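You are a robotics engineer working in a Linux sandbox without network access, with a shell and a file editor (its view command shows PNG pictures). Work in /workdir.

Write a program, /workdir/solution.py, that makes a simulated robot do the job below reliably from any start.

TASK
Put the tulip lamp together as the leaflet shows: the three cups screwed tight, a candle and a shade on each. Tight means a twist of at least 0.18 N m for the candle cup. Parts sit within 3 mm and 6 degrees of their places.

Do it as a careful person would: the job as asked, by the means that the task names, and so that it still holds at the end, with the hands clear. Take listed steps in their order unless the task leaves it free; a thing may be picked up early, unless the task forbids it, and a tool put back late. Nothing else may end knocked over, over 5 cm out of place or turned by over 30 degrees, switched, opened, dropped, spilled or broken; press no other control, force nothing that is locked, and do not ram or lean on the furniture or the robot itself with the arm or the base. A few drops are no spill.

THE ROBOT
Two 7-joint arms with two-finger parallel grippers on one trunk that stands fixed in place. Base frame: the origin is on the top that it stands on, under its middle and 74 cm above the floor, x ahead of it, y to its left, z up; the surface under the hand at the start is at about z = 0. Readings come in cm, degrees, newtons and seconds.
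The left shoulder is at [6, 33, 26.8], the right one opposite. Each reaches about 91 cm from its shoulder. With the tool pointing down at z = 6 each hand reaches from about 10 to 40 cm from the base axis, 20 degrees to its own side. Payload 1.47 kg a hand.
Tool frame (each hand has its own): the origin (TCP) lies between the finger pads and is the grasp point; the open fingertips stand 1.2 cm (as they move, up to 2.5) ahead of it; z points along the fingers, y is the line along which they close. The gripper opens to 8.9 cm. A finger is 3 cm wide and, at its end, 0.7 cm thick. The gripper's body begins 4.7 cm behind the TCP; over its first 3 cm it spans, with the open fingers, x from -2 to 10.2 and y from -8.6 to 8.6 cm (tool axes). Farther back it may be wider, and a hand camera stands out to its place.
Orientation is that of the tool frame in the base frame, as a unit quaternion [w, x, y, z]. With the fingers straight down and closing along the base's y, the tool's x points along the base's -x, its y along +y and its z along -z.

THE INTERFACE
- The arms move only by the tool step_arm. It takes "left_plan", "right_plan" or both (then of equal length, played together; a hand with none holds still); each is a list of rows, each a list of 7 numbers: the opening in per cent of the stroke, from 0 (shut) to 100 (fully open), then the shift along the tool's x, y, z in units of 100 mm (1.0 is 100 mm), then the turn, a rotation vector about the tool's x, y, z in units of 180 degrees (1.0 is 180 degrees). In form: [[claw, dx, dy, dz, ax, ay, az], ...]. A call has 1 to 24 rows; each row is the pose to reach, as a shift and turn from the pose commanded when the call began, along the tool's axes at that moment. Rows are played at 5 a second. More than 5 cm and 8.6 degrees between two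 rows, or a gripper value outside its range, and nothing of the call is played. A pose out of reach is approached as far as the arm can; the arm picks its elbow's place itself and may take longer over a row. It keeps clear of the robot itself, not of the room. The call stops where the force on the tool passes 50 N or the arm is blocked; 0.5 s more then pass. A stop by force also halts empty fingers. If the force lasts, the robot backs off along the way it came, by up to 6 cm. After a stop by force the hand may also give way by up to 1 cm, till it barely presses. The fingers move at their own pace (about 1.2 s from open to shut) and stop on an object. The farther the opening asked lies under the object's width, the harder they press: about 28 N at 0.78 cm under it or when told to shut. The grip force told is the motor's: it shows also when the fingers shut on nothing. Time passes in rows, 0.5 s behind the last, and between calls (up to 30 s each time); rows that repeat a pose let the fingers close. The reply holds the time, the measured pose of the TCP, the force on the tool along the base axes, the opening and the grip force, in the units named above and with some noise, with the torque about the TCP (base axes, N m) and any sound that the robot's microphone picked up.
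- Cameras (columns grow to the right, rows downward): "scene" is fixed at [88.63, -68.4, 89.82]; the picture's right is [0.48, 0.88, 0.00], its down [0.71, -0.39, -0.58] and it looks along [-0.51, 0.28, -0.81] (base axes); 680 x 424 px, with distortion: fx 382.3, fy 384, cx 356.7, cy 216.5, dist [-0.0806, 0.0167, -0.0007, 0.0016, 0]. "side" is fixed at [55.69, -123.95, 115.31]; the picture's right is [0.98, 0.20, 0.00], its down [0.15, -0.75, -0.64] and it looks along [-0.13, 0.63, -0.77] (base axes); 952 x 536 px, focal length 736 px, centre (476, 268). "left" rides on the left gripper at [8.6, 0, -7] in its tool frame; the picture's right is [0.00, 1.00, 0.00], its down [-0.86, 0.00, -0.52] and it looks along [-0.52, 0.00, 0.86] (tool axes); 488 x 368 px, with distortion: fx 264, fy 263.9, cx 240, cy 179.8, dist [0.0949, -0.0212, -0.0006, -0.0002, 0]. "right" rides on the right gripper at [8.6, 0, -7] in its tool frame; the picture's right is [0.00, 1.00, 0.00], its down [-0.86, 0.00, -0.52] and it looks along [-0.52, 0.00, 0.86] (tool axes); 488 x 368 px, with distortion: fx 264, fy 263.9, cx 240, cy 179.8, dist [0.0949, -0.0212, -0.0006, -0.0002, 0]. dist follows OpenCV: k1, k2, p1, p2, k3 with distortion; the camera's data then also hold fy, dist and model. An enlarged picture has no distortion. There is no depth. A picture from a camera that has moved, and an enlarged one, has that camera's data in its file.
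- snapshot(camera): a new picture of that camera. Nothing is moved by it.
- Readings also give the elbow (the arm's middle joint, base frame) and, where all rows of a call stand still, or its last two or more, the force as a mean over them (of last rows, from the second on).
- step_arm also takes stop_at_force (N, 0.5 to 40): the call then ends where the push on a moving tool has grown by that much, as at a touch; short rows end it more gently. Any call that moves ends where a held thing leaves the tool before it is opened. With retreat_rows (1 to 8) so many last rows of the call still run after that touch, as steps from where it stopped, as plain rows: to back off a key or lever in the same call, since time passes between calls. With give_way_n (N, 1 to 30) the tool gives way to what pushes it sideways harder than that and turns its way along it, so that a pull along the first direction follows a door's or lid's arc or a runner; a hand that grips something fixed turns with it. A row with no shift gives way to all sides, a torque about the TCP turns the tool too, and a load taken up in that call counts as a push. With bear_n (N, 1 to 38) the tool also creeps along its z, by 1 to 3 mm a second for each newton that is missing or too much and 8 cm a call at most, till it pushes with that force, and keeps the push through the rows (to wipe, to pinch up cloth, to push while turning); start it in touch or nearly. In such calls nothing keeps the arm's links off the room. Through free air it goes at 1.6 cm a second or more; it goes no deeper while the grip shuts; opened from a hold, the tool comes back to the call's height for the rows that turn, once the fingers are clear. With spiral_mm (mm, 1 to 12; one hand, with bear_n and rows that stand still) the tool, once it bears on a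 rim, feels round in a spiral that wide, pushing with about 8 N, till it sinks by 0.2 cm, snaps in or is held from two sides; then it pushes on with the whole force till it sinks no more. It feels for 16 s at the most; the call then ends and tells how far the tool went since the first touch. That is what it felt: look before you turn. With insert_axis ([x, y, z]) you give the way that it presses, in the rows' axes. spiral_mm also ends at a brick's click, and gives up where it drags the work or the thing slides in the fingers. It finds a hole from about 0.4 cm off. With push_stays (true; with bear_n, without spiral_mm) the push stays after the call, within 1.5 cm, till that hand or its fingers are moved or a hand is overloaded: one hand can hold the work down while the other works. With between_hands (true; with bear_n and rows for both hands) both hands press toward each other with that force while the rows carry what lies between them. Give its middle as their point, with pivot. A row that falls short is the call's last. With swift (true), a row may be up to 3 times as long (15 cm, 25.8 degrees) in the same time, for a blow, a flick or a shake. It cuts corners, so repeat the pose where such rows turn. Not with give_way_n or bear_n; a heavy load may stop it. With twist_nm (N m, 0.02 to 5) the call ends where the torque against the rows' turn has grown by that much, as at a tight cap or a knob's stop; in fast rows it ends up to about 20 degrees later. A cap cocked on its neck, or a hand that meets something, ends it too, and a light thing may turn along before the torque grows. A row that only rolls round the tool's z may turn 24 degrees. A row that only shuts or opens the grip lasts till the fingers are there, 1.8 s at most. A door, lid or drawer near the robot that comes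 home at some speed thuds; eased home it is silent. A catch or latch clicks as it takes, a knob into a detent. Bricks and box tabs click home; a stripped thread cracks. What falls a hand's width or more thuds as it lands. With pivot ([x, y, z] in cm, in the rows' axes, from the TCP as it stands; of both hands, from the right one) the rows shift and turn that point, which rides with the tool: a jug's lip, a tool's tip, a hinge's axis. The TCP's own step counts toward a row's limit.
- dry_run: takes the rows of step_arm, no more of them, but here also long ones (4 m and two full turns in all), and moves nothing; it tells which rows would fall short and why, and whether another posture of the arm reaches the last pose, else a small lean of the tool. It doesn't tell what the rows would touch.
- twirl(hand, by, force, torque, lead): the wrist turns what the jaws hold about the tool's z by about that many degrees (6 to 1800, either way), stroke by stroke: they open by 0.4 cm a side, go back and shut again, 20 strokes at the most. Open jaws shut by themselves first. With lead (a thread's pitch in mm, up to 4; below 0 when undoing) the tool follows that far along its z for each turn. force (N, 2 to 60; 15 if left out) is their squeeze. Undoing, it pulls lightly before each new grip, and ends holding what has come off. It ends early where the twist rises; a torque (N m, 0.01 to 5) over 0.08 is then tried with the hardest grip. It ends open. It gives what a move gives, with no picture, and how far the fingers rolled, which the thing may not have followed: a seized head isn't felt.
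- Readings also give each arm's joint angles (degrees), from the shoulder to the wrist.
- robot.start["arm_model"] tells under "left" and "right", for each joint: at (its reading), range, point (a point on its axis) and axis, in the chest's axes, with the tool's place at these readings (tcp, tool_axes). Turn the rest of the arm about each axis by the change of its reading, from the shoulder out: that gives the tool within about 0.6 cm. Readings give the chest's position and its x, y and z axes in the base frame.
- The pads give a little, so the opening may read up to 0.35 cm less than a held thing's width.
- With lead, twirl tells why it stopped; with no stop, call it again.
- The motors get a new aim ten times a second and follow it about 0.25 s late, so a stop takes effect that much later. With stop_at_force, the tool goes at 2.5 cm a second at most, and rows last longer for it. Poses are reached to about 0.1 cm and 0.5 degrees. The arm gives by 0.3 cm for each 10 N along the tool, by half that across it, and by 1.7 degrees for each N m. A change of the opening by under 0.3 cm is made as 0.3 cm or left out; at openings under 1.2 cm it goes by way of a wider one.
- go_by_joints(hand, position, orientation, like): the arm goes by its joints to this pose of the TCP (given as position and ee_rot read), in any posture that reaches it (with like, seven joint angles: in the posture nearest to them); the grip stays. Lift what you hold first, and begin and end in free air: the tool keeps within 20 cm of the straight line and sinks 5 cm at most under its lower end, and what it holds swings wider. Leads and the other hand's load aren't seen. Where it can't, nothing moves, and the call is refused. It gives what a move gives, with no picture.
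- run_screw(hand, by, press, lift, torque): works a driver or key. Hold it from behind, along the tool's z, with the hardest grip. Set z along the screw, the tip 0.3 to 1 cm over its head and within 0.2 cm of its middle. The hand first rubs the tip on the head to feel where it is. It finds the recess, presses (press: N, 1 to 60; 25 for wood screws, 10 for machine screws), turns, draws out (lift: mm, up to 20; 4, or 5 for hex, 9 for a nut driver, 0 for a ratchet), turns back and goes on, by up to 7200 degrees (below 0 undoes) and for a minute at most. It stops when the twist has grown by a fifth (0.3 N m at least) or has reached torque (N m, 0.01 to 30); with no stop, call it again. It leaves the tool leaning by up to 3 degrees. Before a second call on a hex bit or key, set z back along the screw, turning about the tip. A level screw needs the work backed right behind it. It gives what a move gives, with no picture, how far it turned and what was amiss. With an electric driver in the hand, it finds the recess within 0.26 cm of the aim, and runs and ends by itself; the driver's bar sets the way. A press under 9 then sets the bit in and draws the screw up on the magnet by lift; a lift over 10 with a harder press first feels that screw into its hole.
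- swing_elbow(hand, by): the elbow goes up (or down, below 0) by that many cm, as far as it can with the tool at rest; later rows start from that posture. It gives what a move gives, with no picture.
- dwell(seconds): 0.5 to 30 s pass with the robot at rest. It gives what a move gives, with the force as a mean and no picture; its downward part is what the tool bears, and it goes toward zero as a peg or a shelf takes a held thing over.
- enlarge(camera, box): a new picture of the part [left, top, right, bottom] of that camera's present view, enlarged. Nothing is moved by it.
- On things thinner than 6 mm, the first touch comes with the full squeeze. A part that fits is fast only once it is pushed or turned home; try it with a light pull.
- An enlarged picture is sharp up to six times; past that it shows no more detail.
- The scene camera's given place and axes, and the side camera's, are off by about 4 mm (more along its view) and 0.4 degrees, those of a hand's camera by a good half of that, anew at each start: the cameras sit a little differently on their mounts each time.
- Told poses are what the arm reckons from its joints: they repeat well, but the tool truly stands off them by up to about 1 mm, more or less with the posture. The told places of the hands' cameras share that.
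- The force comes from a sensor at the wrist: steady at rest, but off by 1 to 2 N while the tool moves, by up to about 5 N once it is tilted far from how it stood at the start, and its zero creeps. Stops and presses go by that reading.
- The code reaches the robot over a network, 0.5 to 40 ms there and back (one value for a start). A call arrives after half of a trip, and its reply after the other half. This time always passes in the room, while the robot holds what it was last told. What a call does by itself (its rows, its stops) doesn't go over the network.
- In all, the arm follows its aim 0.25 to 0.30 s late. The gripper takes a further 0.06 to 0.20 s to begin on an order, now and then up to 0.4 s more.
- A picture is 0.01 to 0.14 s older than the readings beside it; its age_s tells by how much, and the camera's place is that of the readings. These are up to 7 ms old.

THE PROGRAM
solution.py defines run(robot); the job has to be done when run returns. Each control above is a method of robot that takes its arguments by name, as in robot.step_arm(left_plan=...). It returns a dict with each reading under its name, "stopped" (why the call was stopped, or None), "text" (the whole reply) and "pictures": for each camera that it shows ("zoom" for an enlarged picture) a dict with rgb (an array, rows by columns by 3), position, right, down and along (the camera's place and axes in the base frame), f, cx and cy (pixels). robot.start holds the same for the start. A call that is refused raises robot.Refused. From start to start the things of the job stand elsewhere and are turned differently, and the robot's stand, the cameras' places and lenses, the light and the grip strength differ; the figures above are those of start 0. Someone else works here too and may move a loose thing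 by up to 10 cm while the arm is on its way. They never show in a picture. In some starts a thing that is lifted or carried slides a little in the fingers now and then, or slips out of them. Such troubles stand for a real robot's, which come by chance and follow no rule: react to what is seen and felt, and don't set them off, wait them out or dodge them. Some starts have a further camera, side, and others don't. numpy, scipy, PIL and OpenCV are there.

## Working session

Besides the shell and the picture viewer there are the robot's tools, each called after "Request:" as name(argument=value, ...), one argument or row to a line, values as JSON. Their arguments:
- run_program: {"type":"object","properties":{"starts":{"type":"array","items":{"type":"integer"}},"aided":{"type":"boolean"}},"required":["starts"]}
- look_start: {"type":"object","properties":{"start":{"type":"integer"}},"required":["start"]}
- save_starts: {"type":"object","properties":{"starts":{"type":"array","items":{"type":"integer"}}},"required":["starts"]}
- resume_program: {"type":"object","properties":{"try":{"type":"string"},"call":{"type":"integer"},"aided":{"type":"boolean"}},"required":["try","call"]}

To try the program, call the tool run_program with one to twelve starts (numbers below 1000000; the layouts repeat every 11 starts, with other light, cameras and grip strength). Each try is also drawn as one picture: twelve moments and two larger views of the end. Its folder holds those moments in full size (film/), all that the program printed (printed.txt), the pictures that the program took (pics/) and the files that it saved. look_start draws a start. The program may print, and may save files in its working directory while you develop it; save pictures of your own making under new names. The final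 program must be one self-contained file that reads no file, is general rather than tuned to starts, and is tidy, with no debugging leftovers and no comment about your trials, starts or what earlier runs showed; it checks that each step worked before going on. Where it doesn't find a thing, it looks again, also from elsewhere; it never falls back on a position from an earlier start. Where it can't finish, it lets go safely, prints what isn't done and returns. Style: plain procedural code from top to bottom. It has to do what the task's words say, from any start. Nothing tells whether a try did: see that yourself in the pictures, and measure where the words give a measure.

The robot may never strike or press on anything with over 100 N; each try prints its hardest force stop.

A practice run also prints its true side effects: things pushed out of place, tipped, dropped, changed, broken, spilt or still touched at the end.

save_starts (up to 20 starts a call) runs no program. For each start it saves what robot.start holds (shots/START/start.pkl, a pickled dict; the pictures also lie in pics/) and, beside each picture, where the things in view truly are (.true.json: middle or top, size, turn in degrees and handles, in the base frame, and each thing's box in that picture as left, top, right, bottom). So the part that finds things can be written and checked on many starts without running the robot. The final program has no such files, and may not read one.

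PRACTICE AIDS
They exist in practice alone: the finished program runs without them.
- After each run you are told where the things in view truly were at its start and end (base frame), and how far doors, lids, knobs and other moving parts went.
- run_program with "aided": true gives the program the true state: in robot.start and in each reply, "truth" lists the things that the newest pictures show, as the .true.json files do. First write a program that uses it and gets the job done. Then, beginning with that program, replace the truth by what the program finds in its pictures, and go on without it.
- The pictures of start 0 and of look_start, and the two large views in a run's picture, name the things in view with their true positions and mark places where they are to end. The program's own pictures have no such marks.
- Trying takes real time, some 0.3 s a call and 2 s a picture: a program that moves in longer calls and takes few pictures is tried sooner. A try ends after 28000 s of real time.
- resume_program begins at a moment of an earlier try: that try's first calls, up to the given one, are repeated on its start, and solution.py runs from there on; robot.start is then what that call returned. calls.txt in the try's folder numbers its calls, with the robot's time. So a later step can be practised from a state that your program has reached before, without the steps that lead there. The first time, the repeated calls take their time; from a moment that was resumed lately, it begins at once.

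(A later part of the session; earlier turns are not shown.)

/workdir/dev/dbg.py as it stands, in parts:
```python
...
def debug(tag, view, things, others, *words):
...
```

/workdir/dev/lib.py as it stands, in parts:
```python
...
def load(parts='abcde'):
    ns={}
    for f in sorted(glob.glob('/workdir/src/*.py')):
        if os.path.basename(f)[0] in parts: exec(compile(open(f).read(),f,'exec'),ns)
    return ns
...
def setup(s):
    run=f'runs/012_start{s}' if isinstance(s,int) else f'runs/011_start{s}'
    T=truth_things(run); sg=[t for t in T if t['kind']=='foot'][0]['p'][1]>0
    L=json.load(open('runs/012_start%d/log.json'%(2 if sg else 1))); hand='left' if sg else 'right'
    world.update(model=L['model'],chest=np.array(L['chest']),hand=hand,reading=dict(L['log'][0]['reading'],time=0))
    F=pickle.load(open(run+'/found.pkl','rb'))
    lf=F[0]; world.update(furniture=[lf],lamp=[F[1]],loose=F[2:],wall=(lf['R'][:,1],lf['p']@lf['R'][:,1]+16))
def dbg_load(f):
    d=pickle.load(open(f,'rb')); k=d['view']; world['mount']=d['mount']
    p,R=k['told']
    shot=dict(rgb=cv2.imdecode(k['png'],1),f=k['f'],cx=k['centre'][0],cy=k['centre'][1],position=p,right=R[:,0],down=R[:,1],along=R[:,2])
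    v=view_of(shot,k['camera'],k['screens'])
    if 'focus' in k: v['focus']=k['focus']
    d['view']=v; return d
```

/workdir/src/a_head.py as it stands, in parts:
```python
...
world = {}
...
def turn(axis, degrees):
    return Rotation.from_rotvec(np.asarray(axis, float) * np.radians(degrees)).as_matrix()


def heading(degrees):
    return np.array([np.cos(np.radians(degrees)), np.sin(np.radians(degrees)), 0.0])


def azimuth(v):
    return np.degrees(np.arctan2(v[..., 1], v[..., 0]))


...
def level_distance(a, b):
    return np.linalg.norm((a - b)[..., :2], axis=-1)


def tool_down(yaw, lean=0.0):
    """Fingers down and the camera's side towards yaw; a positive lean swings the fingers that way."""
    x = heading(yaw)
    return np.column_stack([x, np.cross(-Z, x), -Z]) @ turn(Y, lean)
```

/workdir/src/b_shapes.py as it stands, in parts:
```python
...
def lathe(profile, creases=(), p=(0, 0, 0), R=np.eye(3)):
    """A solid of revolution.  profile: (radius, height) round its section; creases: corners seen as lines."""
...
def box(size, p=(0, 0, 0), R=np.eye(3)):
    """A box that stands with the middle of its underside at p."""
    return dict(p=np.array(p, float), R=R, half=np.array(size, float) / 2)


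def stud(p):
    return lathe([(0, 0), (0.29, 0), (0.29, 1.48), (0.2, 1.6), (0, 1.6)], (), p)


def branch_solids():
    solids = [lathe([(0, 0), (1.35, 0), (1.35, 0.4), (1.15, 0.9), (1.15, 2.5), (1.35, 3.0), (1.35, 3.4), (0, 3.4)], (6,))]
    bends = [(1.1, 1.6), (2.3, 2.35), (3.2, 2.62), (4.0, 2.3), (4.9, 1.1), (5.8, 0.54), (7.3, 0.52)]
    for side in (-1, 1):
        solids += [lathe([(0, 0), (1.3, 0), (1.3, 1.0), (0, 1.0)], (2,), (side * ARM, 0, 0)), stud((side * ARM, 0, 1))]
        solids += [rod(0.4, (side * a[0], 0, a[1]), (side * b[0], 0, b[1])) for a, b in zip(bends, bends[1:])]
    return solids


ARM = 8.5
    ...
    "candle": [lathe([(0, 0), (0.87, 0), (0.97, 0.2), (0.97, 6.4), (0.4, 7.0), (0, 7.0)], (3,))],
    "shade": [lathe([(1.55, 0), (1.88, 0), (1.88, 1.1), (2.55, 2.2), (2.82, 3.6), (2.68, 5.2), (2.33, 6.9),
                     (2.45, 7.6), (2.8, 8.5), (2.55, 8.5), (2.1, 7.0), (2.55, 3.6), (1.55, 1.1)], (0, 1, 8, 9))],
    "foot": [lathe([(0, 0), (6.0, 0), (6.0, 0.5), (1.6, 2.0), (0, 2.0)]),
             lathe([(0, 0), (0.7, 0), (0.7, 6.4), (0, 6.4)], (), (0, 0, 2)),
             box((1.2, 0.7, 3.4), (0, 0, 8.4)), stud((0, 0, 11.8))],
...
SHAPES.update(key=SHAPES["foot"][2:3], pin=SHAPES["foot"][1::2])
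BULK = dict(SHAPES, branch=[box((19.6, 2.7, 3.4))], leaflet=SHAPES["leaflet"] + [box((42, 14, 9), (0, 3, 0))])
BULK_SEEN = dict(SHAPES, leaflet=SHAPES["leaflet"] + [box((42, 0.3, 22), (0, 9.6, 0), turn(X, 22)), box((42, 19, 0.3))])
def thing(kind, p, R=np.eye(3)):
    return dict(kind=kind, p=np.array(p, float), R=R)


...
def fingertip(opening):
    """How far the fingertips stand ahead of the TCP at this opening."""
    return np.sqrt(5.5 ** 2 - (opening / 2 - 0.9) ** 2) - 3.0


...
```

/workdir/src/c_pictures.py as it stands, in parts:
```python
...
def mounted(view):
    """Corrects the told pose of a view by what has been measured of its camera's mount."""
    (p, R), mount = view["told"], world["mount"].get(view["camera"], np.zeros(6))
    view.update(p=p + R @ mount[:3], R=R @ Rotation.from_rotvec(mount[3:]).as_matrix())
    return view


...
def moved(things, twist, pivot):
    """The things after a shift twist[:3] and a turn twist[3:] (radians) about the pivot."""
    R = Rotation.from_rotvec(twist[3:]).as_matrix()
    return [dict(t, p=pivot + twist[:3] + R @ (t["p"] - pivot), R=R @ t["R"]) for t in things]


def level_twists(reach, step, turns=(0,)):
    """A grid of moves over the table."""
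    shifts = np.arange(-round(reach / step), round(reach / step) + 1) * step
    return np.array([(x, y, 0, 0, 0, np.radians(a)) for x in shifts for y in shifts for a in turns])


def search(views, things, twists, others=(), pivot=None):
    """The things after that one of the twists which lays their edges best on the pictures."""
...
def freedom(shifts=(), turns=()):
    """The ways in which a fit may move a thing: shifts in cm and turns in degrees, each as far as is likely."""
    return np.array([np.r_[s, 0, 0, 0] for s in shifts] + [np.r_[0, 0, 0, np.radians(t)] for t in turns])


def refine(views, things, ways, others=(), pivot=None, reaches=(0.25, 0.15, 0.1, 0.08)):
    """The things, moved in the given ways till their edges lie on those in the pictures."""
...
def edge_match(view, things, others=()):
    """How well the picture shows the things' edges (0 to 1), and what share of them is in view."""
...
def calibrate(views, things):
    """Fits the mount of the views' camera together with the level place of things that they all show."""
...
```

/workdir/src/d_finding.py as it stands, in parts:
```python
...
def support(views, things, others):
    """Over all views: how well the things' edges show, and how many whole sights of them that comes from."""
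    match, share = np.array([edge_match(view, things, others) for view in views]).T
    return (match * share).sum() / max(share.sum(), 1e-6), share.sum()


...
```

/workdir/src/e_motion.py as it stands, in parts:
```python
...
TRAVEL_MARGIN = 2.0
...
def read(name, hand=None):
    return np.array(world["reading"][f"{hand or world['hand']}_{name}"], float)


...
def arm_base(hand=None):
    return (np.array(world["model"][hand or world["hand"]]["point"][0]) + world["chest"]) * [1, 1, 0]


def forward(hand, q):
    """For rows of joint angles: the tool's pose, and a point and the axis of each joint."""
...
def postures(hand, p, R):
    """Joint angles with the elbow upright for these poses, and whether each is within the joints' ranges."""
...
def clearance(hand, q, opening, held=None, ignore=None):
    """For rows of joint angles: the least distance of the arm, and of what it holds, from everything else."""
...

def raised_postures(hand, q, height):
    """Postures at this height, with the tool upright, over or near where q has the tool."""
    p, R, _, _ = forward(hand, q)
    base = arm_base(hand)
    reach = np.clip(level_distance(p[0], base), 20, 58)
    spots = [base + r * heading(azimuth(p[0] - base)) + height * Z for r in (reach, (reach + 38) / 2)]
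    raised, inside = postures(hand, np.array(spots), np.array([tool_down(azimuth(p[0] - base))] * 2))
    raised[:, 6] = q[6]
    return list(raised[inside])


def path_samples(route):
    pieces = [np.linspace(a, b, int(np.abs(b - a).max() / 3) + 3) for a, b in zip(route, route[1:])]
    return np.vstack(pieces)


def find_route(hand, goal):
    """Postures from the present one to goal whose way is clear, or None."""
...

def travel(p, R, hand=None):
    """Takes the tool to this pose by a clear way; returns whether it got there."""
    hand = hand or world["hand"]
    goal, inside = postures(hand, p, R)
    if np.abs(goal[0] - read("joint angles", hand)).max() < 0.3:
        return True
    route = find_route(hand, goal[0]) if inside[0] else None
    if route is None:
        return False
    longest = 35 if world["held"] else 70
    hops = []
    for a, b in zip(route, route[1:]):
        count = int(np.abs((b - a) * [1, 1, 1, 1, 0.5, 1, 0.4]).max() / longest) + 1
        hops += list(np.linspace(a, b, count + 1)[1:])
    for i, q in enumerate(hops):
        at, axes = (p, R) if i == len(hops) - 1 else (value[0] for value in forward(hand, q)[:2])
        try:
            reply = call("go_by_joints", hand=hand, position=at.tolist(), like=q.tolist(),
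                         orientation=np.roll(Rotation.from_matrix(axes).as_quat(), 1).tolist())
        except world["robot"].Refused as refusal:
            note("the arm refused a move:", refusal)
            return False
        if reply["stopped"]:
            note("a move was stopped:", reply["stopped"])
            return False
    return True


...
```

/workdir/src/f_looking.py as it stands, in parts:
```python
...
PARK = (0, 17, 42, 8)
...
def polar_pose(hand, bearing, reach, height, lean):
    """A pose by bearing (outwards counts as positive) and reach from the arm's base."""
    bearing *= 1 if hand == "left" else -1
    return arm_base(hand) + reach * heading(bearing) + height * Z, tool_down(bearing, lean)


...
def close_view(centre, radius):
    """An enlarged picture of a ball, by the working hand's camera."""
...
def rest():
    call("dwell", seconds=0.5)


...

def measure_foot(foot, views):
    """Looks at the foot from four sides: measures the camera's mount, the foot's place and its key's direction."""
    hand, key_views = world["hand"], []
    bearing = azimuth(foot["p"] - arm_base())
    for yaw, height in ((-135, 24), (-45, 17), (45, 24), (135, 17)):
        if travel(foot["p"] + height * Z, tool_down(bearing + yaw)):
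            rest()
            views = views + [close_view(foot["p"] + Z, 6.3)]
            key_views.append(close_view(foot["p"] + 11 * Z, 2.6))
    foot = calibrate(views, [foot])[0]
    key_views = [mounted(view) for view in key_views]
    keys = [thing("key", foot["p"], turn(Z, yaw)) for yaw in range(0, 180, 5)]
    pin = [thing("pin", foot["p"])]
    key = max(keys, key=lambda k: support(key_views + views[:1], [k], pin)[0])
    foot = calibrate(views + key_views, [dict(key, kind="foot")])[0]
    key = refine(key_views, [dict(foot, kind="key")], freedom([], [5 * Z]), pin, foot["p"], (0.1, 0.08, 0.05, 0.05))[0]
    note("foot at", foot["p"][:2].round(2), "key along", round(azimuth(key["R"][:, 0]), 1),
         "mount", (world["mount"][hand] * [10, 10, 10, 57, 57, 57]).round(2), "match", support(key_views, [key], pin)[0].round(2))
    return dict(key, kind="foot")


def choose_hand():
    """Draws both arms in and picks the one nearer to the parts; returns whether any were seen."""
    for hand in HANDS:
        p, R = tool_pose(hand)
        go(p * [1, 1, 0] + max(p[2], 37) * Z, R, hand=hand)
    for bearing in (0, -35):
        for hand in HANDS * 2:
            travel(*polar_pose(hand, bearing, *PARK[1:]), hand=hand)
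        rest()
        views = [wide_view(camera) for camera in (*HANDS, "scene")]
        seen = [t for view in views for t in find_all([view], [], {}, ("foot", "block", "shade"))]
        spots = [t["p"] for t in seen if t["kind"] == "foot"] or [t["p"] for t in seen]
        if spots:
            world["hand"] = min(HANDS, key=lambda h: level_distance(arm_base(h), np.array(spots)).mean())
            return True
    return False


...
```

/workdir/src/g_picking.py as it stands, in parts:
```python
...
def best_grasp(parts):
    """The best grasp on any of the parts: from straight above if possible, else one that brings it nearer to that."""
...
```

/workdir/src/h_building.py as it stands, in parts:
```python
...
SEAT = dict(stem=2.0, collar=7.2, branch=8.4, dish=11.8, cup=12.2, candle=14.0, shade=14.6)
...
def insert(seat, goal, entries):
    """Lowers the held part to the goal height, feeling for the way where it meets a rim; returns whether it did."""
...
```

View /workdir/pics/e1.png

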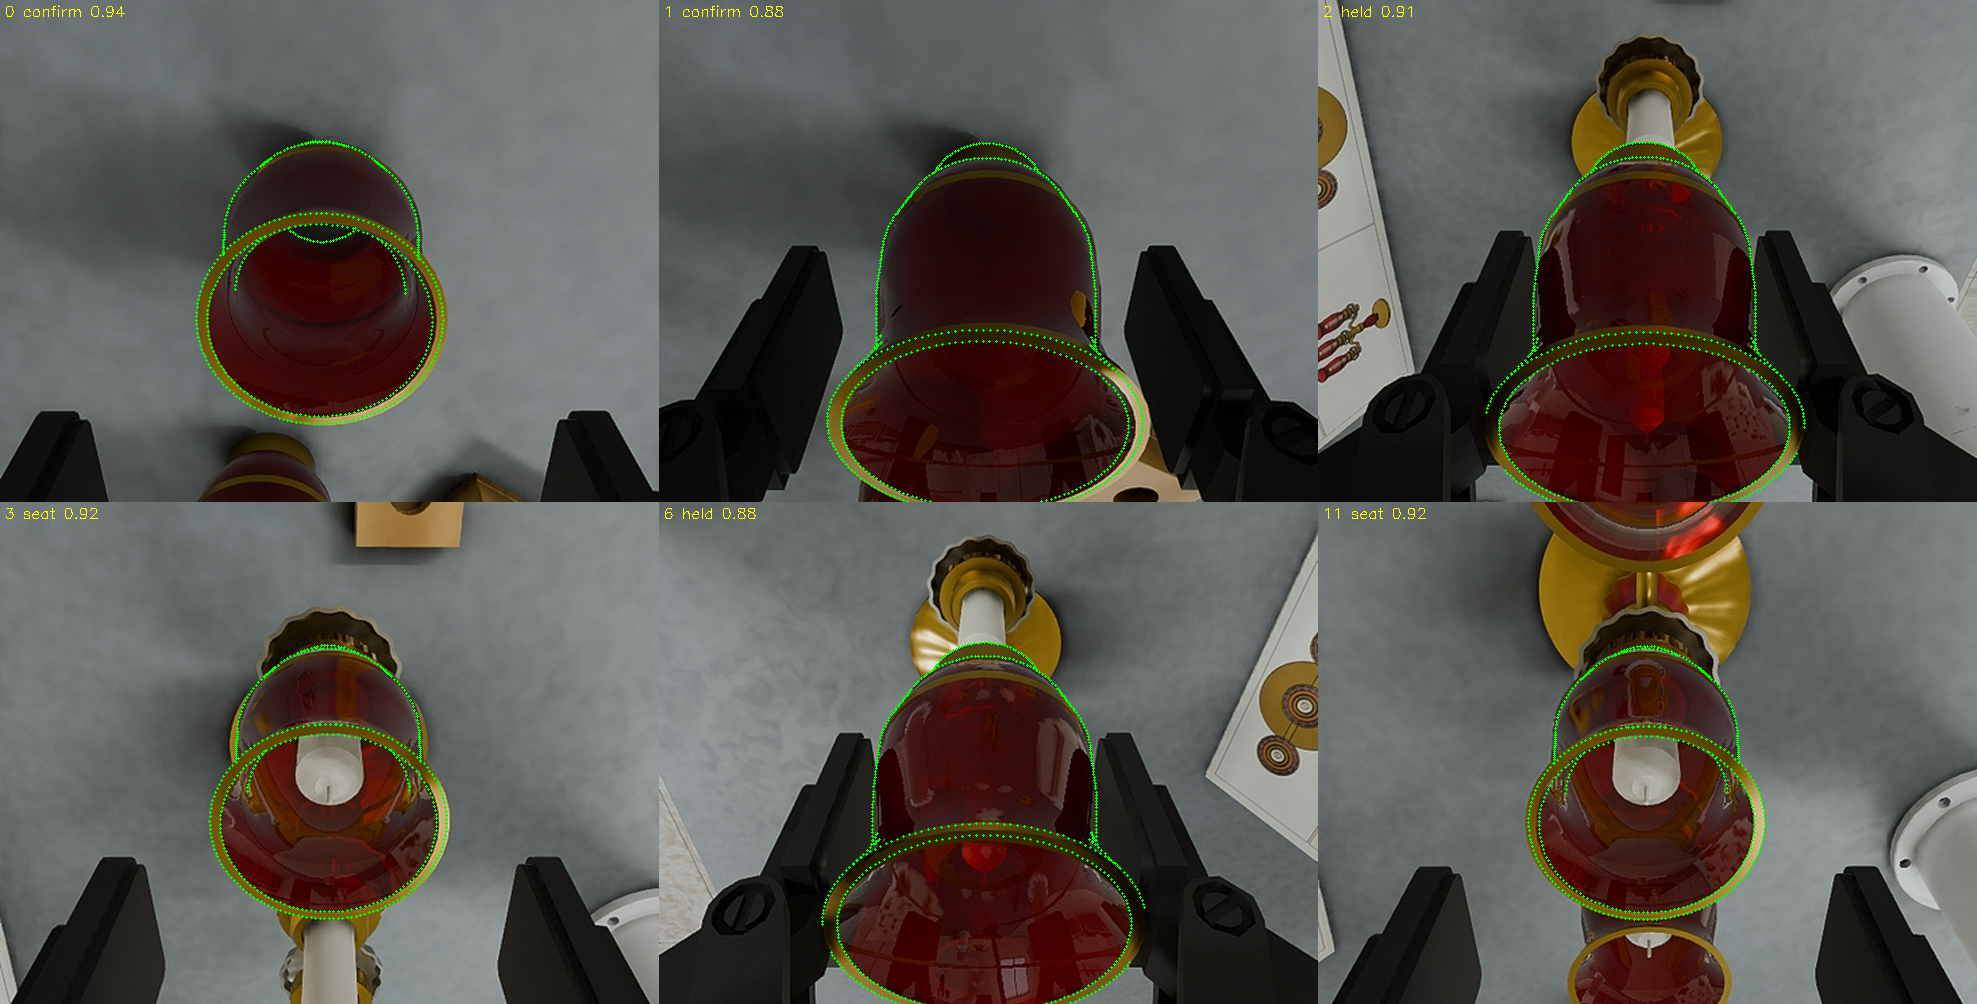

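View /workdir/pics/e.png

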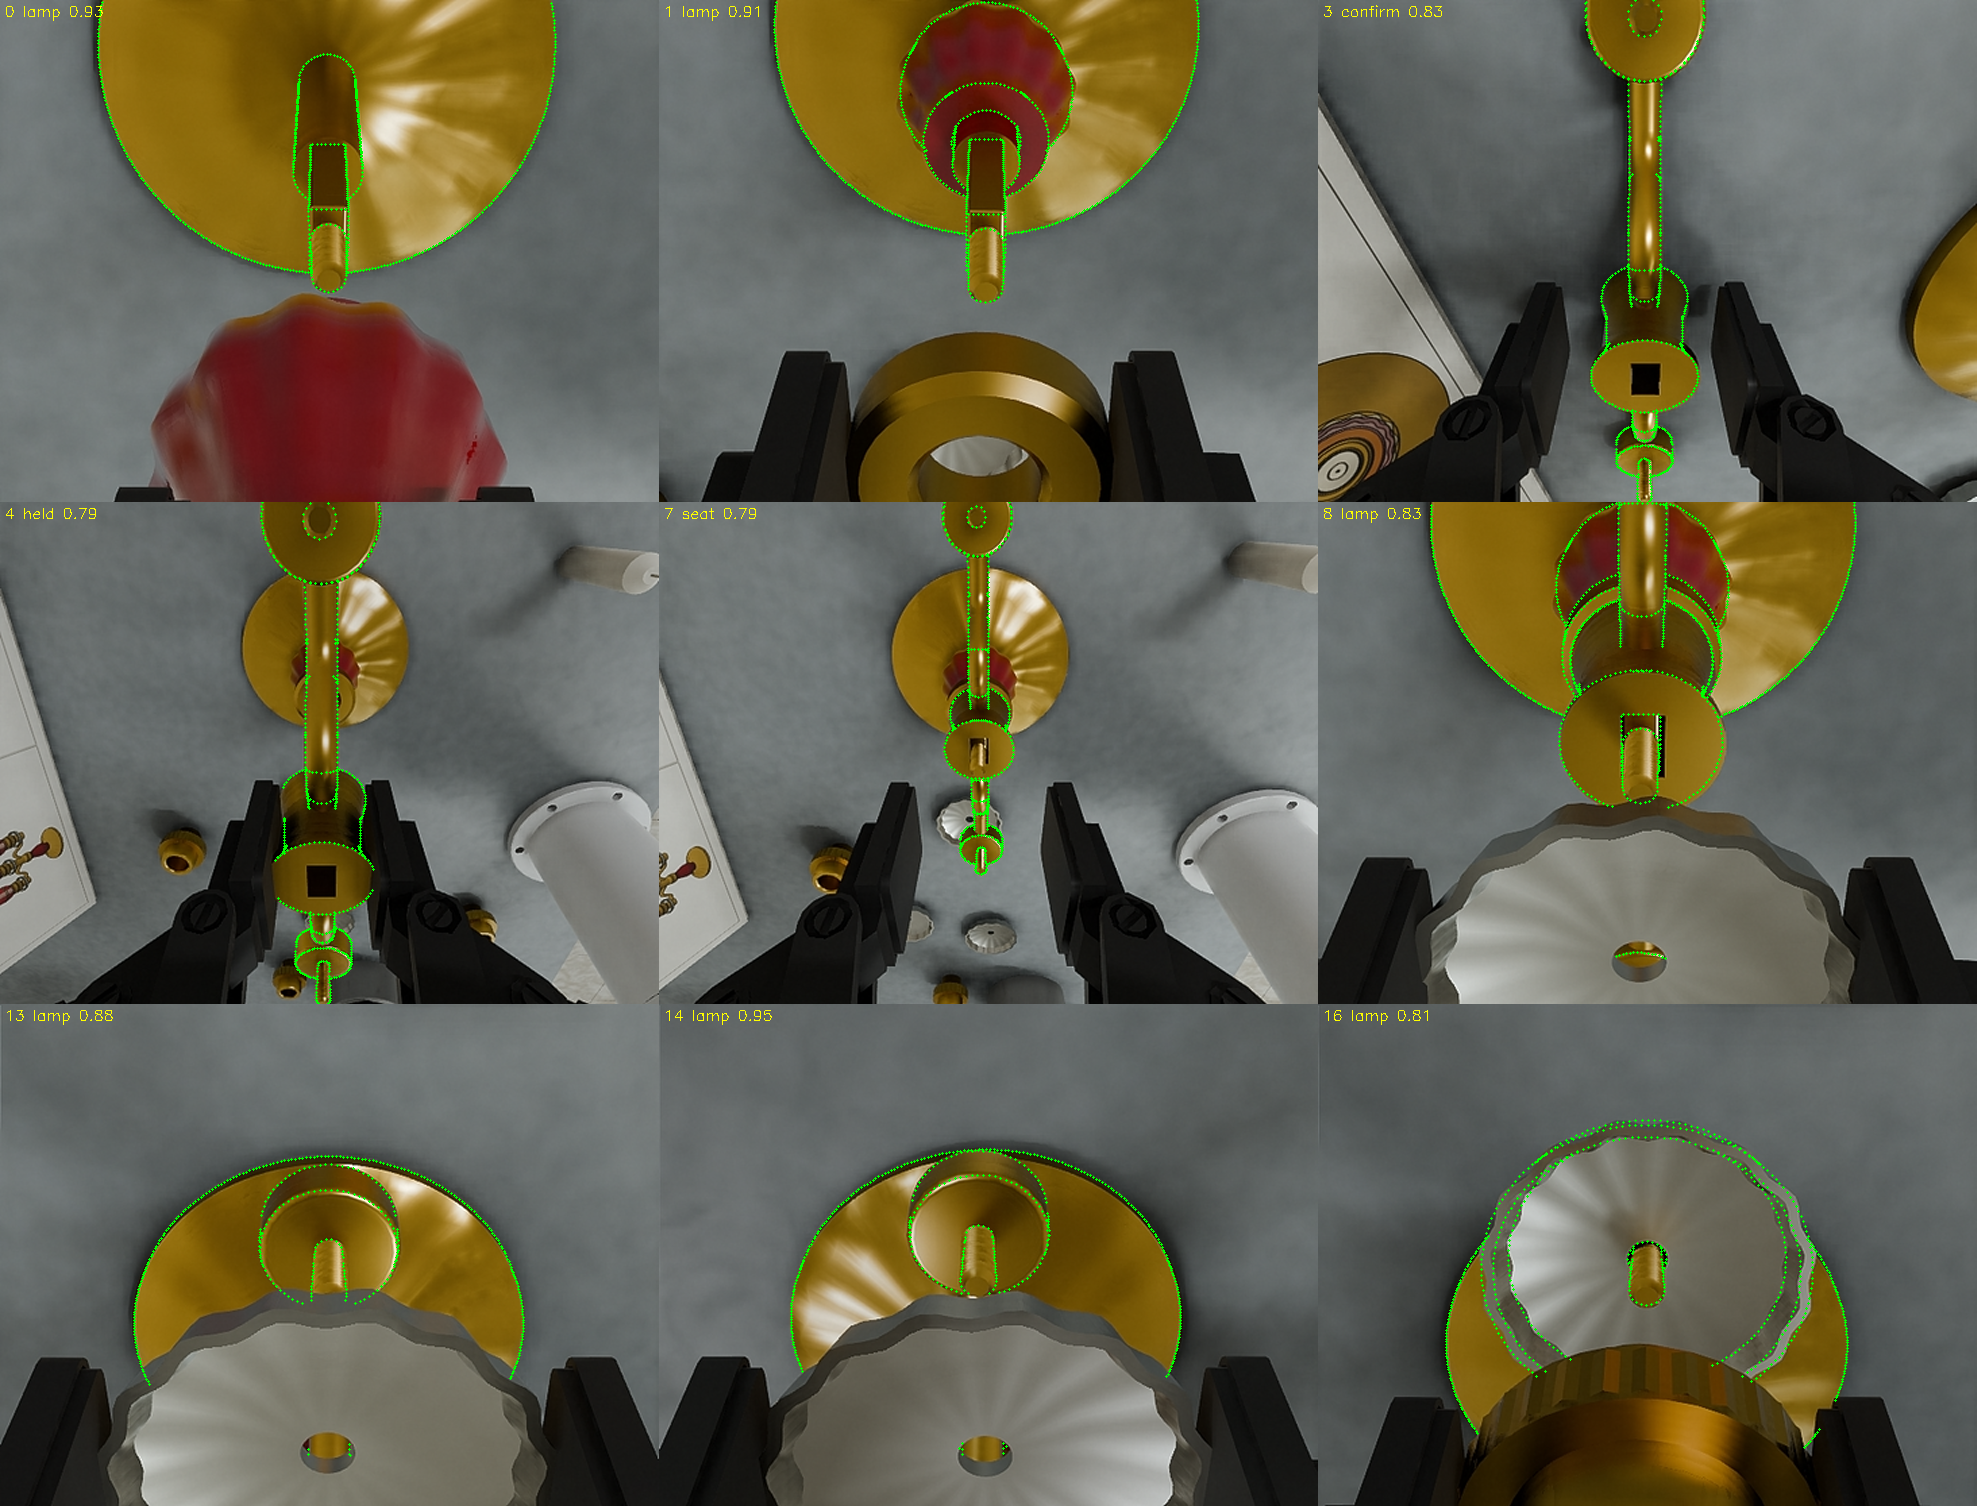

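```bash
cd /workdir; python - <<'E'
s=open('src/b_shapes.py').read()
a=s.index('def stud(p)'); b=s.index('    bends = [')
s=s[:a]+'''def stud(p):
    return lathe([(0, 0), (0.3, 0), (0.3, 1.48), (0.2, 1.6), (0, 1.6)], (), p)


def branch_solids():
    solids = [lathe([(0, 0), (1.5, 0), (1.4, 0.4), (1.25, 0.9), (1.12, 2.5), (1.28, 3.0), (1.48, 3.4), (0, 3.4)], (6,)),
              box((1.34, 0.84, 0.04), (0, 0, 3.36))]
'''+s[b:]
s=s.replace("lathe([(0, 0), (1.3, 0), (1.3, 1.0), (0, 1.0)], (2,), (side * ARM, 0, 0))","lathe([(0, 0), (1.28, 0), (1.28, 0.98), (0, 0.98)], (2,), (side * ARM, 0, 0))")
a=s.index('    "shade": [lathe'); b=s.index('             lathe([(0, 0), (0.7, 0)')
s=s[:a]+'''    "shade": [lathe([(1.65, 0), (1.96, 0), (1.9, 1.1), (2.57, 2.17), (2.87, 3.6), (2.7, 5.2), (2.36, 6.9),
                     (2.47, 7.6), (2.9, 8.5), (2.65, 8.5), (2.17, 7.0), (2.55, 3.6), (1.6, 1.1)], (0, 1, 8, 9))],
    "foot": [lathe([(0, 0), (5.98, 0), (5.98, 0.58), (1.6, 2.0), (0, 2.0)]),
'''+s[b:]
s=s.replace("box((19.6, 2.7, 3.4))","box((19.6, 3.0, 3.4))")
open('src/b_shapes.py','w').write(s)
E
grep -n -B2 -A8 twirl runs/014_start1/calls.txt | cut -c1-260 | head -60; ls runs/014_start1 | grep -v '^d[0-9]'; python dev/t_find.py runs/012_start{1,2,5,6,8,9,15,21} runs/011_start{0,4,7} 2>&1 | tail -40
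```

```text
487-487 532.6 s step_arm
488-488 533.4 s step_arm
489:489 599.3 s twirl
490:490 624.0 s twirl
491-491 625.4 s step_arm
492-492 626.4 s dwell
493-493 626.4 s enlarge
494-494 628.4 s step_arm
495-495 630.6 s step_arm
496-496 633.0 s step_arm
497-497 634.7 s go_by_joints
498-498 636.4 s go_by_joints
--
534-534 678.7 s step_arm
535-535 679.4 s step_arm
536:536 746.8 s twirl
537:537 770.6 s twirl
538-538 772.0 s step_arm
539-539 773.0 s dwell
540-540 773.0 s enlarge
541-541 774.1 s step_arm
542-542 775.1 s go_by_joints
543-543 776.7 s go_by_joints
544-544 778.3 s go_by_joints
545-545 779.9 s go_by_joints
--
582-582 824.4 s step_arm
583-583 825.2 s step_arm
584:584 899.9 s twirl
585-585 901.3 s step_arm
586-586 902.3 s dwell
587-587 902.3 s enlarge
588-588 903.6 s step_arm
589-589 906.0 s go_by_joints
590-590 908.4 s go_by_joints
591-591 909.4 s dwell
592-592 909.4 s enlarge
calls.txt
film
film.png
log.txt
pics
printed.txt
solution.py
   mount [ 0.49  1.13  0.48 -0.16  0.09 -0.01]
runs/012_start1 2.0 8.8 18 min match [('branch', 0.77), ('foot', 0.81), ('candle', 0.84)]
   mount [-0.44  0.27 -5.42 -0.07  0.16  0.02]
runs/012_start2 2.3 10.5 18 min match [('branch', 0.74), ('candle', 0.76), ('foot', 0.77)]
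   mount [ 1.09  0.99 -1.99 -0.12  0.16 -0.08]
runs/012_start5 2.4 7.7 18 min match [('foot', 0.75), ('branch', 0.76), ('dish', 0.82)]
   mount [ 1.94  1.61 -6.3  -0.11  0.18 -0.07]
runs/012_start6 2.5 9.4 18 min match [('foot', 0.61), ('candle', 0.71), ('branch', 0.74)]
   mount [ 0.44 -0.94  1.28  0.04  0.37 -0.03]
runs/012_start8 2.0 12.1 18 min match [('branch', 0.74), ('foot', 0.76), ('candle', 0.82)]
   mount [-0.81  0.97 -1.52 -0.08  0.03  0.05]
runs/012_start9 2.0 8.8 18 min match [('branch', 0.77), ('foot', 0.8), ('candle', 0.81)]
   mount [-0.04  1.7   0.75 -0.08  0.05  0.22]
runs/012_start15 2.1 8.9 18 min match [('branch', 0.75), ('shade', 0.79), ('foot', 0.79)]
   mount [ 0.47  0.24 -2.4  -0.09  0.14 -0.09]
runs/012_start21 2.4 12.7 18 min match [('candle', 0.68), ('branch', 0.75), ('candle', 0.75)]
   mount [-0.64  0.37 -2.89 -0.17 -0.02 -0.06]
runs/011_start0 1.8 6.4 18 min match [('branch', 0.76), ('foot', 0.78), ('candle', 0.86)]
   mount [-0.52  0.99 -1.48 -0.11 -0.06 -0.04]
runs/011_start4 1.8 5.3 18 min match [('branch', 0.76), ('foot', 0.8), ('candle', 0.8)]
   mount [-0.21  0.77 -3.05 -0.09 -0.   -0.14]
runs/011_start7 1.7 10.4 18 min match [('branch', 0.76), ('foot', 0.79), ('candle', 0.82)]
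```

```bash
cd /workdir; cat > dev/t_route.py <<'E'
import sys; sys.path.insert(0,'dev')
from lib import *
setup(1)
d=dbg_load('runs/014_start1/d140.pkl')
O=d['others']
world['furniture']=[t for t in O if t['kind']=='leaflet']; world['lamp']=[t for t in O if t['kind']=='foot' or 'post' in t]+d['things']
world['loose']=[t for t in O if t['kind'] not in('leaflet','foot') and 'post' not in t]
q,ok=postures('right',*d['tool']); print(q.round(),ok, world['model']['right']['range'])
world['reading']['right_joint angles']=q[0]; world['reading']['right_opening']=6.15
ql=postures('left',*polar_pose('left',*PARK))[0][0]; world['reading']['left_joint angles']=ql
part=[t for t in world['loose'] if t['kind']=='cup' and t['p'][0]<4]; part[0]['failed']=[]
g=best_grasp(part); print(g['yaw'],g['lean'],g['opening'])
goal,ok=postures('right',g['p']-g['back']*g['R'][:,2],g['R']); print(goal.round(),ok)
t=time.time(); r=find_route('right',goal[0]); print(r,time.time()-t)
print(clearance('right',np.array([q[0],goal[0]]),6.15))
for h in (22,30,38,45):
    ups, downs = raised_postures('right', q[0], h), raised_postures('right', goal[0], h)
    for a in ups:
        for b in downs:
            print(h,[clearance('right',path_samples([u,v]),6.15).min().round(1) for u,v in ((q[0],a),(a,b),(b,goal[0]))], b.round())
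E
python dev/t_route.py
```

```text
[[ 10. -33.   0. 150.  -0.  63.  24.]] [ True] [[-175.0, 175.0], [-116.0, 118.0], [-175.0, 175.0], [-3.0, 181.0], [-175.0, 175.0], [-95.0, 178.0], [-175.0, 175.0]]
148.28790906582844 -30 6.15
[[126. -21.   0. 162. -12.  68. -15.]] [ True]
None 0.2793614864349365
[2.9921632  4.49891327]
22 [np.float64(3.0), np.float64(-0.1), np.float64(2.8)] [113. -60.   0. 162.   0.  78. -15.]
22 [np.float64(3.0), np.float64(-3.4), np.float64(-0.8)] [113. -36.   0. 150.   0.  66. -15.]
22 [np.float64(3.0), np.float64(-0.3), np.float64(2.8)] [113. -60.   0. 162.   0.  78. -15.]
22 [np.float64(3.0), np.float64(-3.5), np.float64(-0.8)] [113. -36.   0. 150.   0.  66. -15.]
30 [np.float64(3.0), np.float64(0.6), np.float64(1.9)] [113. -57.   0. 148.   0.  90. -15.]
30 [np.float64(3.0), np.float64(-2.7), np.float64(-1.5)] [113. -38.   0. 138.   0.  80. -15.]
30 [np.float64(3.0), np.float64(0.4), np.float64(1.9)] [113. -57.   0. 148.   0.  90. -15.]
30 [np.float64(3.0), np.float64(-2.8), np.float64(-1.5)] [113. -38.   0. 138.   0.  80. -15.]
38 [np.float64(3.0), np.float64(1.4), np.float64(0.6)] [113. -52.   0. 132.   0. 100. -15.]
38 [np.float64(3.0), np.float64(-3.3), np.float64(-2.8)] [113. -35.   0. 123.   0.  92. -15.]
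38 [np.float64(3.0), np.float64(1.2), np.float64(0.6)] [113. -52.   0. 132.   0. 100. -15.]
38 [np.float64(3.0), np.float64(-3.2), np.float64(-2.8)] [113. -35.   0. 123.   0.  92. -15.]
45 [np.float64(3.0), np.float64(2.2), np.float64(-0.9)] [113. -46.   0. 116.   0. 109. -15.]
45 [np.float64(3.0), np.float64(-3.6), np.float64(-4.2)] [113. -31.   0. 108.   0. 102. -15.]
45 [np.float64(3.0), np.float64(2.0), np.float64(-0.9)] [113. -46.   0. 116.   0. 109. -15.]
45 [np.float64(3.0), np.float64(-3.6), np.float64(-4.2)] [113. -31.   0. 108.   0. 102. -15.]
```

```bash
cd /workdir; cat > dev/t_held.py <<'E'
import sys; sys.path.insert(0,'dev')
from lib import *
m=np.array([ 0.056,0.104,0.112,-0.12/57,0.12/57,0.04/57])
rng=np.random.default_rng(0)
def fit(view,before,p,R,width):
    x,y,z=R.T
    ways = freedom([0.15 * x, 0.04 * y, 0.06 * z], [0.3 * x, 1.0 * y] + [1.0 * z] * (before["kind"] == "branch"))
    pads = p + (fingertip(width) - 0.7) * z
    near = refine([view], [before], ways, pivot=pads)
    slides = np.array([np.r_[a * x + b * z, np.radians(c) * y] for a in np.arange(-1.2, 1.21, 0.1)
                           for b in np.arange(-0.6, 1.51, 0.15) for c in range(-24, 25, 4)])
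    other = [before]
    for scale in (1.0, 0.4, 0.15):
        other = search([view], other, slides * scale, pivot=pads)
    for _ in range(2): other = refine([view], other, ways * 3, pivot=pads)
    return near,other,edge_match(view,near)[0],edge_match(view,other)[0]
for f in sorted(glob.glob('runs/014_start1/d*.pkl')):
    d=pickle.load(open(f,'rb'))
    if d['tag']=='held':
        d=dbg_load(f); world['mount']={'right':m}; v=mounted(d['view']); p,R=d['tool']; t=d['things'][0]; w=d['opening']
        a,b,ma,mb=fit(v,t,p,R,w); best=a if ma>mb-.03 else b
        desc=lambda u: ((u[0]['p']-p)@R).round(2).tolist()+[round(float(np.degrees(np.arctan2(u[0]['R'][:,2]@R[:,0],-u[0]['R'][:,2]@R[:,2]))),1)]
        out=[]
        for k in range(4):
            tw=np.r_[R@[rng.uniform(-.6,.6),0,rng.uniform(-.8,.2)],R[:,1]*np.radians(rng.uniform(-10,10))]
            a2,b2,m1,m2=fit(v,moved(best,tw,p+2*R[:,2])[0],p,R,w); c=a2 if m1>m2-.03 else b2
            out.append(round(float(np.linalg.norm(c[0]['p']-best[0]['p'])),2))
        print(f[-7:-4],t['kind'],desc(a),round(ma,2),desc(b),round(mb,2),out)
    if d['tag']=='seat':
        d=dbg_load(f); world['mount']={'right':m}; v=mounted(d['view']); t=d['things'][0]
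        seat=dict(t,R=turn(Z,azimuth(t['R'][:,0])),p=t['p']*[1,1,0]+Z*min([SEAT[t['kind']]-dd for dd in (0,2.4)],key=lambda h:abs(h-t['p'][2])))
        out=[]
        for s in (.03,.08,.2):
            ways = freedom([s * X, s * Y, 0.3 * Z], [0.7 * X, 0.7 * Y] + [2 * Z] * (seat["kind"] == "branch"))
            part = refine([v], [seat], ways, d['others'], seat["p"])[0]
            out.append(((part['p']-seat['p']).round(2).tolist(),round(edge_match(v,[part],d['others'])[0],2)))
        print(f[-7:-4],'   SEAT',t['kind'],out)
E
time python dev/t_held.py
```

```text
003 stem [0.17, -0.05, 6.77, -0.2] 0.87 [0.16, -0.06, 6.79, -0.3] 0.86 [0.02, 0.02, 0.02, 0.02]
007    SEAT stem [([0.01, 0.01, 0.07], 0.86), ([0.02, 0.01, 0.07], 0.86), ([0.02, 0.01, 0.07], 0.86)]
010 collar [1.4, 0.1, 2.65, -15.9] 0.92 [1.4, 0.1, 2.65, -15.9] 0.92 [0.0, 0.0, 0.0, 0.0]
013 collar [0.13, -0.05, 2.68, 0.3] 0.93 [0.15, -0.05, 2.66, 0.0] 0.93 [0.03, 0.03, 0.07, 0.07]
018    SEAT collar [([0.02, -0.02, -0.03], 0.94), ([0.03, -0.04, 0.01], 0.94), ([0.04, -0.04, 0.01], 0.94)]
021 branch [0.02, -0.06, 3.29, -0.2] 0.79 [0.03, -0.06, 3.28, -0.2] 0.79 [0.01, 0.01, 0.01, 0.01]
023 branch [0.03, -0.06, 3.31, -0.1] 0.79 [0.03, -0.06, 3.31, -0.1] 0.79 [0.01, 0.01, 0.01, 0.01]
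030    SEAT branch [([0.02, 0.01, -0.03], 0.77), ([0.04, -0.0, -0.0], 0.78), ([0.04, -0.01, 0.01], 0.78)]
033 dish [-0.03, -0.04, 2.46, 0.9] 0.8 [0.06, -0.03, 2.38, 0.2] 0.8 [0.11, 0.11, 0.11, 0.11]
043 dish [-0.2, -0.06, 2.4, 5.3] 0.78 [-0.09, -0.06, 2.32, 5.4] 0.81 [0.02, 0.14, 0.14, 0.14]
053 dish [-1.07, -0.04, 2.9, 23.9] 0.56 [-0.27, -0.05, 2.27, 11.9] 0.8 [0.0, 0.0, 0.0, 0.0]
054 dish [-1.03, -0.01, 2.86, 23.2] 0.61 [-0.34, 0.1, 2.32, 12.7] 0.83 [0.08, 0.09, 0.08, 0.08]
057 dish [0.05, -0.05, 2.52, -0.7] 0.73 [0.14, -0.05, 2.47, 0.5] 0.79 [0.0, 0.0, 0.0, 0.0]
067 dish [-0.91, -0.02, 3.25, 16.5] 0.61 [0.02, -0.04, 2.4, 4.8] 0.82 [0.01, 0.01, 0.01, 0.01]
068 dish [-0.81, 0.0, 3.15, 16.2] 0.66 [-0.03, 0.09, 2.44, 4.7] 0.84 [0.01, 0.04, 0.04, 0.01]
071 dish [-0.09, -0.1, 2.56, 0.9] 0.79 [-0.01, -0.09, 2.48, 0.6] 0.81 [0.09, 0.09, 0.09, 0.09]
081 dish [-0.25, -0.08, 2.47, 4.7] 0.77 [-0.12, -0.08, 2.37, 5.1] 0.81 [0.02, 0.03, 0.01, 0.02]
091 dish [-1.16, -0.05, 3.04, 23.5] 0.54 [-0.26, -0.07, 2.34, 10.2] 0.8 [0.01, 0.01, 0.01, 0.01]
092 dish [-1.08, -0.02, 2.97, 22.5] 0.59 [-0.32, 0.07, 2.36, 10.7] 0.83 [0.01, 0.01, 0.04, 0.01]
095 dish [-0.02, -0.07, 2.49, 1.1] 0.8 [0.04, -0.07, 2.43, 0.6] 0.81 [0.09, 0.08, 0.08, 0.08]
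105 dish [-0.12, -0.05, 2.46, 4.1] 0.8 [-0.03, -0.05, 2.38, 4.1] 0.81 [0.12, 0.11, 0.11, 0.12]
115    SEAT dish [([-0.01, 0.02, 0.04], 0.81), ([-0.03, 0.04, 0.01], 0.81), ([-0.04, 0.04, -0.0], 0.81)]
118 dish [0.69, -0.03, 3.15, 24.6] 0.38 [0.08, -0.06, 2.52, 0.6] 0.76 [0.02, 0.03, 0.01, 0.0]
119 dish [-0.15, 0.06, 2.71, 4.9] 0.79 [0.02, 0.08, 2.52, 0.9] 0.84 [0.04, 0.03, 0.04, 0.04]
122 dish [-0.05, -0.05, 2.61, -0.1] 0.74 [-0.01, -0.06, 2.58, 0.4] 0.76 [0.04, 0.03, 0.04, 0.04]
125    SEAT dish [([0.05, 0.02, -0.13], 0.75), ([0.08, -0.0, -0.08], 0.77), ([0.09, -0.01, -0.06], 0.77)]
128 dish [1.41, 0.09, 2.47, -16.2] 0.71 [1.53, 0.11, 2.36, -16.1] 0.76 [0.01, 0.01, 0.0, 0.12]
131 dish [-0.22, 0.06, 2.51, 1.0] 0.76 [-0.25, 0.06, 2.54, 1.2] 0.76 [0.04, 0.04, 0.05, 0.07]
134    SEAT dish [([-0.04, -0.03, 0.02], 0.8), ([-0.04, -0.03, 0.02], 0.8), ([-0.05, -0.03, 0.02], 0.8)]
137 cup [0.11, -0.1, 3.75, -0.2] 0.89 [0.1, -0.1, 3.76, -0.2] 0.9 [0.02, 0.06, 0.08, 0.02]
140    SEAT cup [([0.02, 0.02, -0.03], 0.91), ([0.03, 0.03, -0.02], 0.91), ([0.03, 0.03, -0.02], 0.91)]
143 cup [1.09, 0.09, 3.0, -34.9] 0.86 [1.09, 0.09, 3.0, -34.9] 0.86 [0.0, 0.0, 0.0, 0.0]
146 cup [0.2, -0.03, 3.79, 0.1] 0.89 [0.19, -0.02, 3.8, 0.0] 0.89 [0.01, 0.1, 0.01, 0.01]
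149    SEAT cup [([-0.03, -0.01, 0.01], 0.87), ([-0.04, -0.01, 0.01], 0.87), ([-0.04, -0.01, 0.01], 0.87)]
152 cup [1.16, 0.06, 3.09, -36.9] 0.89 [1.13, 0.07, 3.05, -34.9] 0.87 [0.28, 0.0, 0.05, 0.0]
155 cup [-0.12, 0.08, 3.81, -0.4] 0.87 [-0.11, 0.08, 3.8, -0.5] 0.87 [0.01, 0.01, 0.01, 0.01]
158    SEAT cup [([0.0, -0.0, -0.01], 0.94), ([0.0, -0.0, -0.01], 0.94), ([0.0, -0.0, -0.01], 0.94)]
161 candle [0.07, -0.0, 6.41, -0.4] 0.82 [0.07, 0.0, 6.41, -0.4] 0.82 [0.01, 0.01, 0.08, 0.01]
165    SEAT candle [([0.0, -0.01, 0.04], 0.94), ([0.01, -0.02, 0.05], 0.94), ([0.03, -0.04, 0.06], 0.94)]
168 candle [0.11, -0.04, 6.41, -0.1] 0.84 [-0.01, -0.04, 6.54, 5.6] 0.72 [0.04, 0.04, 0.04, 0.04]
172    SEAT candle [([0.01, -0.01, 0.03], 0.95), ([0.03, -0.03, 0.06], 0.95), ([0.06, -0.06, 0.08], 0.95)]
175 candle [-0.11, 0.11, 6.37, -0.1] 0.82 [-0.14, 0.12, 6.43, -0.6] 0.83 [0.18, 0.07, 0.23, 0.07]
180    SEAT candle [([0.0, 0.01, 0.03], 0.94), ([-0.01, 0.02, 0.04], 0.94), ([-0.01, 0.03, 0.05], 0.94)]
183 shade [-0.09, -0.1, 6.4, 0.2] 0.91 [-0.09, -0.1, 6.4, 0.2] 0.91 [0.01, 0.01, 0.01, 0.01]
186    SEAT shade [([0.02, -0.04, 0.08], 0.93), ([0.03, -0.07, 0.09], 0.94), ([0.03, -0.07, 0.09], 0.94)]
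189 shade [-0.2, 0.03, 6.37, 1.1] 0.89 [-0.17, 0.03, 6.37, 0.4] 0.91 [0.03, 0.03, 0.03, 0.03]
193    SEAT shade [([0.0, -0.01, 0.02], 0.91), ([-0.0, -0.02, 0.02], 0.91), ([-0.01, -0.02, 0.01], 0.92)]
196 shade [0.11, -0.08, 6.4, -0.3] 0.83 [0.14, -0.1, 6.4, -1.1] 0.83 [0.04, 0.04, 0.04, 0.04]
199    SEAT shade [([0.04, -0.02, 0.1], 0.94), ([0.08, -0.02, 0.12], 0.94), ([0.08, -0.03, 0.12], 0.94)]
real	0m31.977s
user	0m30.880s
sys	0m1.256s
```

```bash
cd /workdir; python - <<'E'
def sub(f, a, b, new):
    s=open(f).read(); i=s.index(a); j=s.index(b,i) if b else len(s); open(f,'w').write(s[:i]+new+s[j:])

sub('src/e_motion.py','def raised_postures','def travel', '''def raised_postures(hand, q):
    """Postures with the tool upright and high above the table, near the bearing at which q has the tool."""
    p, base = forward(hand, q)[0][0], arm_base(hand)
    bearing, reach = azimuth(p - base), np.clip(level_distance(p, base), 22, 60)
    spots = [base + r * heading(bearing) + height * Z for r in (reach, 17, 24, 36, 48) for height in (20, 28, 36, 44)]
    raised, inside = postures(hand, np.array(spots), np.array([tool_down(bearing)] * len(spots)))
    raised[:, 6] = q[6]
    return list(raised[inside])


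def find_route(hand, goal):
    """Postures from the present one to goal whose way is clear, or None."""
    start, opening = read("joint angles", hand), float(read("opening", hand))
    held = world["held"] if hand == world["hand"] else None
    ends = np.array([start, goal])
    end_points, end_gaps = forward(hand, ends)[0], clearance(hand, ends, opening, held)

    def clear(a, b):
        q = np.linspace(a, b, int(np.abs(b - a).max() / 3) + 3)
        from_ends = np.linalg.norm(forward(hand, q)[0][:, None] - end_points, axis=2)
        needed = np.minimum(TRAVEL_MARGIN, (end_gaps - 0.4 + 0.2 * from_ends).min(1))
        return (clearance(hand, q, opening, held) >= needed).all()

    if end_gaps[1] < 0:
        return None
    if clear(start, goal):
        return [start, goal]
    vias = raised_postures(hand, start) + raised_postures(hand, goal)
    ups, downs = [q for q in vias if clear(start, q)], [q for q in vias if clear(q, goal)]
    routes = [[start, a, goal] if a is b else [start, a, b, goal] for a in ups for b in downs]
    routes.sort(key=lambda route: (np.linalg.norm(np.diff(route, axis=0)[:, :6], axis=1) + 15).sum())
    return next((route for route in routes if len(route) == 3 or clear(route[1], route[2])), None)


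''')

sub('src/f_looking.py','def measure_foot','def choose_hand', '''def measure_foot(foot):
    """Looks at the foot from four sides: measures the camera's mount, the foot's place and its key's direction.

    Returns None where the pictures don't agree, as when the foot has been moved meanwhile."""
    hand, views, key_views = world["hand"], [], []
    bearing, mount = azimuth(foot["p"] - arm_base()), dict(world["mount"])
    for yaw, height in ((-135, 26), (-45, 17), (45, 26), (135, 17)):
        if travel(foot["p"] + height * Z, tool_down(bearing + yaw)):
            rest()
            views.append(close_view(foot["p"] + Z, 6.3))
            key_views.append(close_view(foot["p"] + 11 * Z, 2.6))
    if len(views) < 2:
        return None
    base = thing("base", foot["p"])
    built = [dict(t, p=foot["p"] + t["p"][2] * Z) for t in world["lamp"][1:]]
    base = calibrate(views, search(views, [base] + built, level_twists(1.0, 0.2)))[0]
    key_views = [mounted(view) for view in key_views]
    pin = [thing("pin", base["p"])]
    key = max((thing("key", base["p"], turn(Z, yaw)) for yaw in range(0, 180, 5)), key=lambda k: support(key_views, [k], pin)[0])
    foot = calibrate(views + key_views, [dict(key, kind="foot")] + moved(built, np.r_[base["p"] - foot["p"], 0, 0, 0], foot["p"]))[0]
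    key = refine(key_views, [dict(foot, kind="key")], freedom([], [5 * Z]), pin, foot["p"], (0.1, 0.08, 0.05, 0.05))[0]
    worst = min(edge_match(view, [foot], world["loose"])[0] for view in views)
    debug("foot", views[-1], [dict(key, kind="foot")], [], foot["p"][:2].round(2), "key along", round(azimuth(key["R"][:, 0]), 1),
          "mount", (world["mount"][hand] * [10, 10, 10, 57, 57, 57]).round(2), "match", support(key_views, [key], pin)[0].round(2), worst, len(views))
    if worst < 0.5:
        world["mount"] = mount
        return None
    return dict(key, kind="foot")


''')
E
sed -n '/def map_room/,$p' src/f_looking.py >/dev/null
```

```text
(no output)
```

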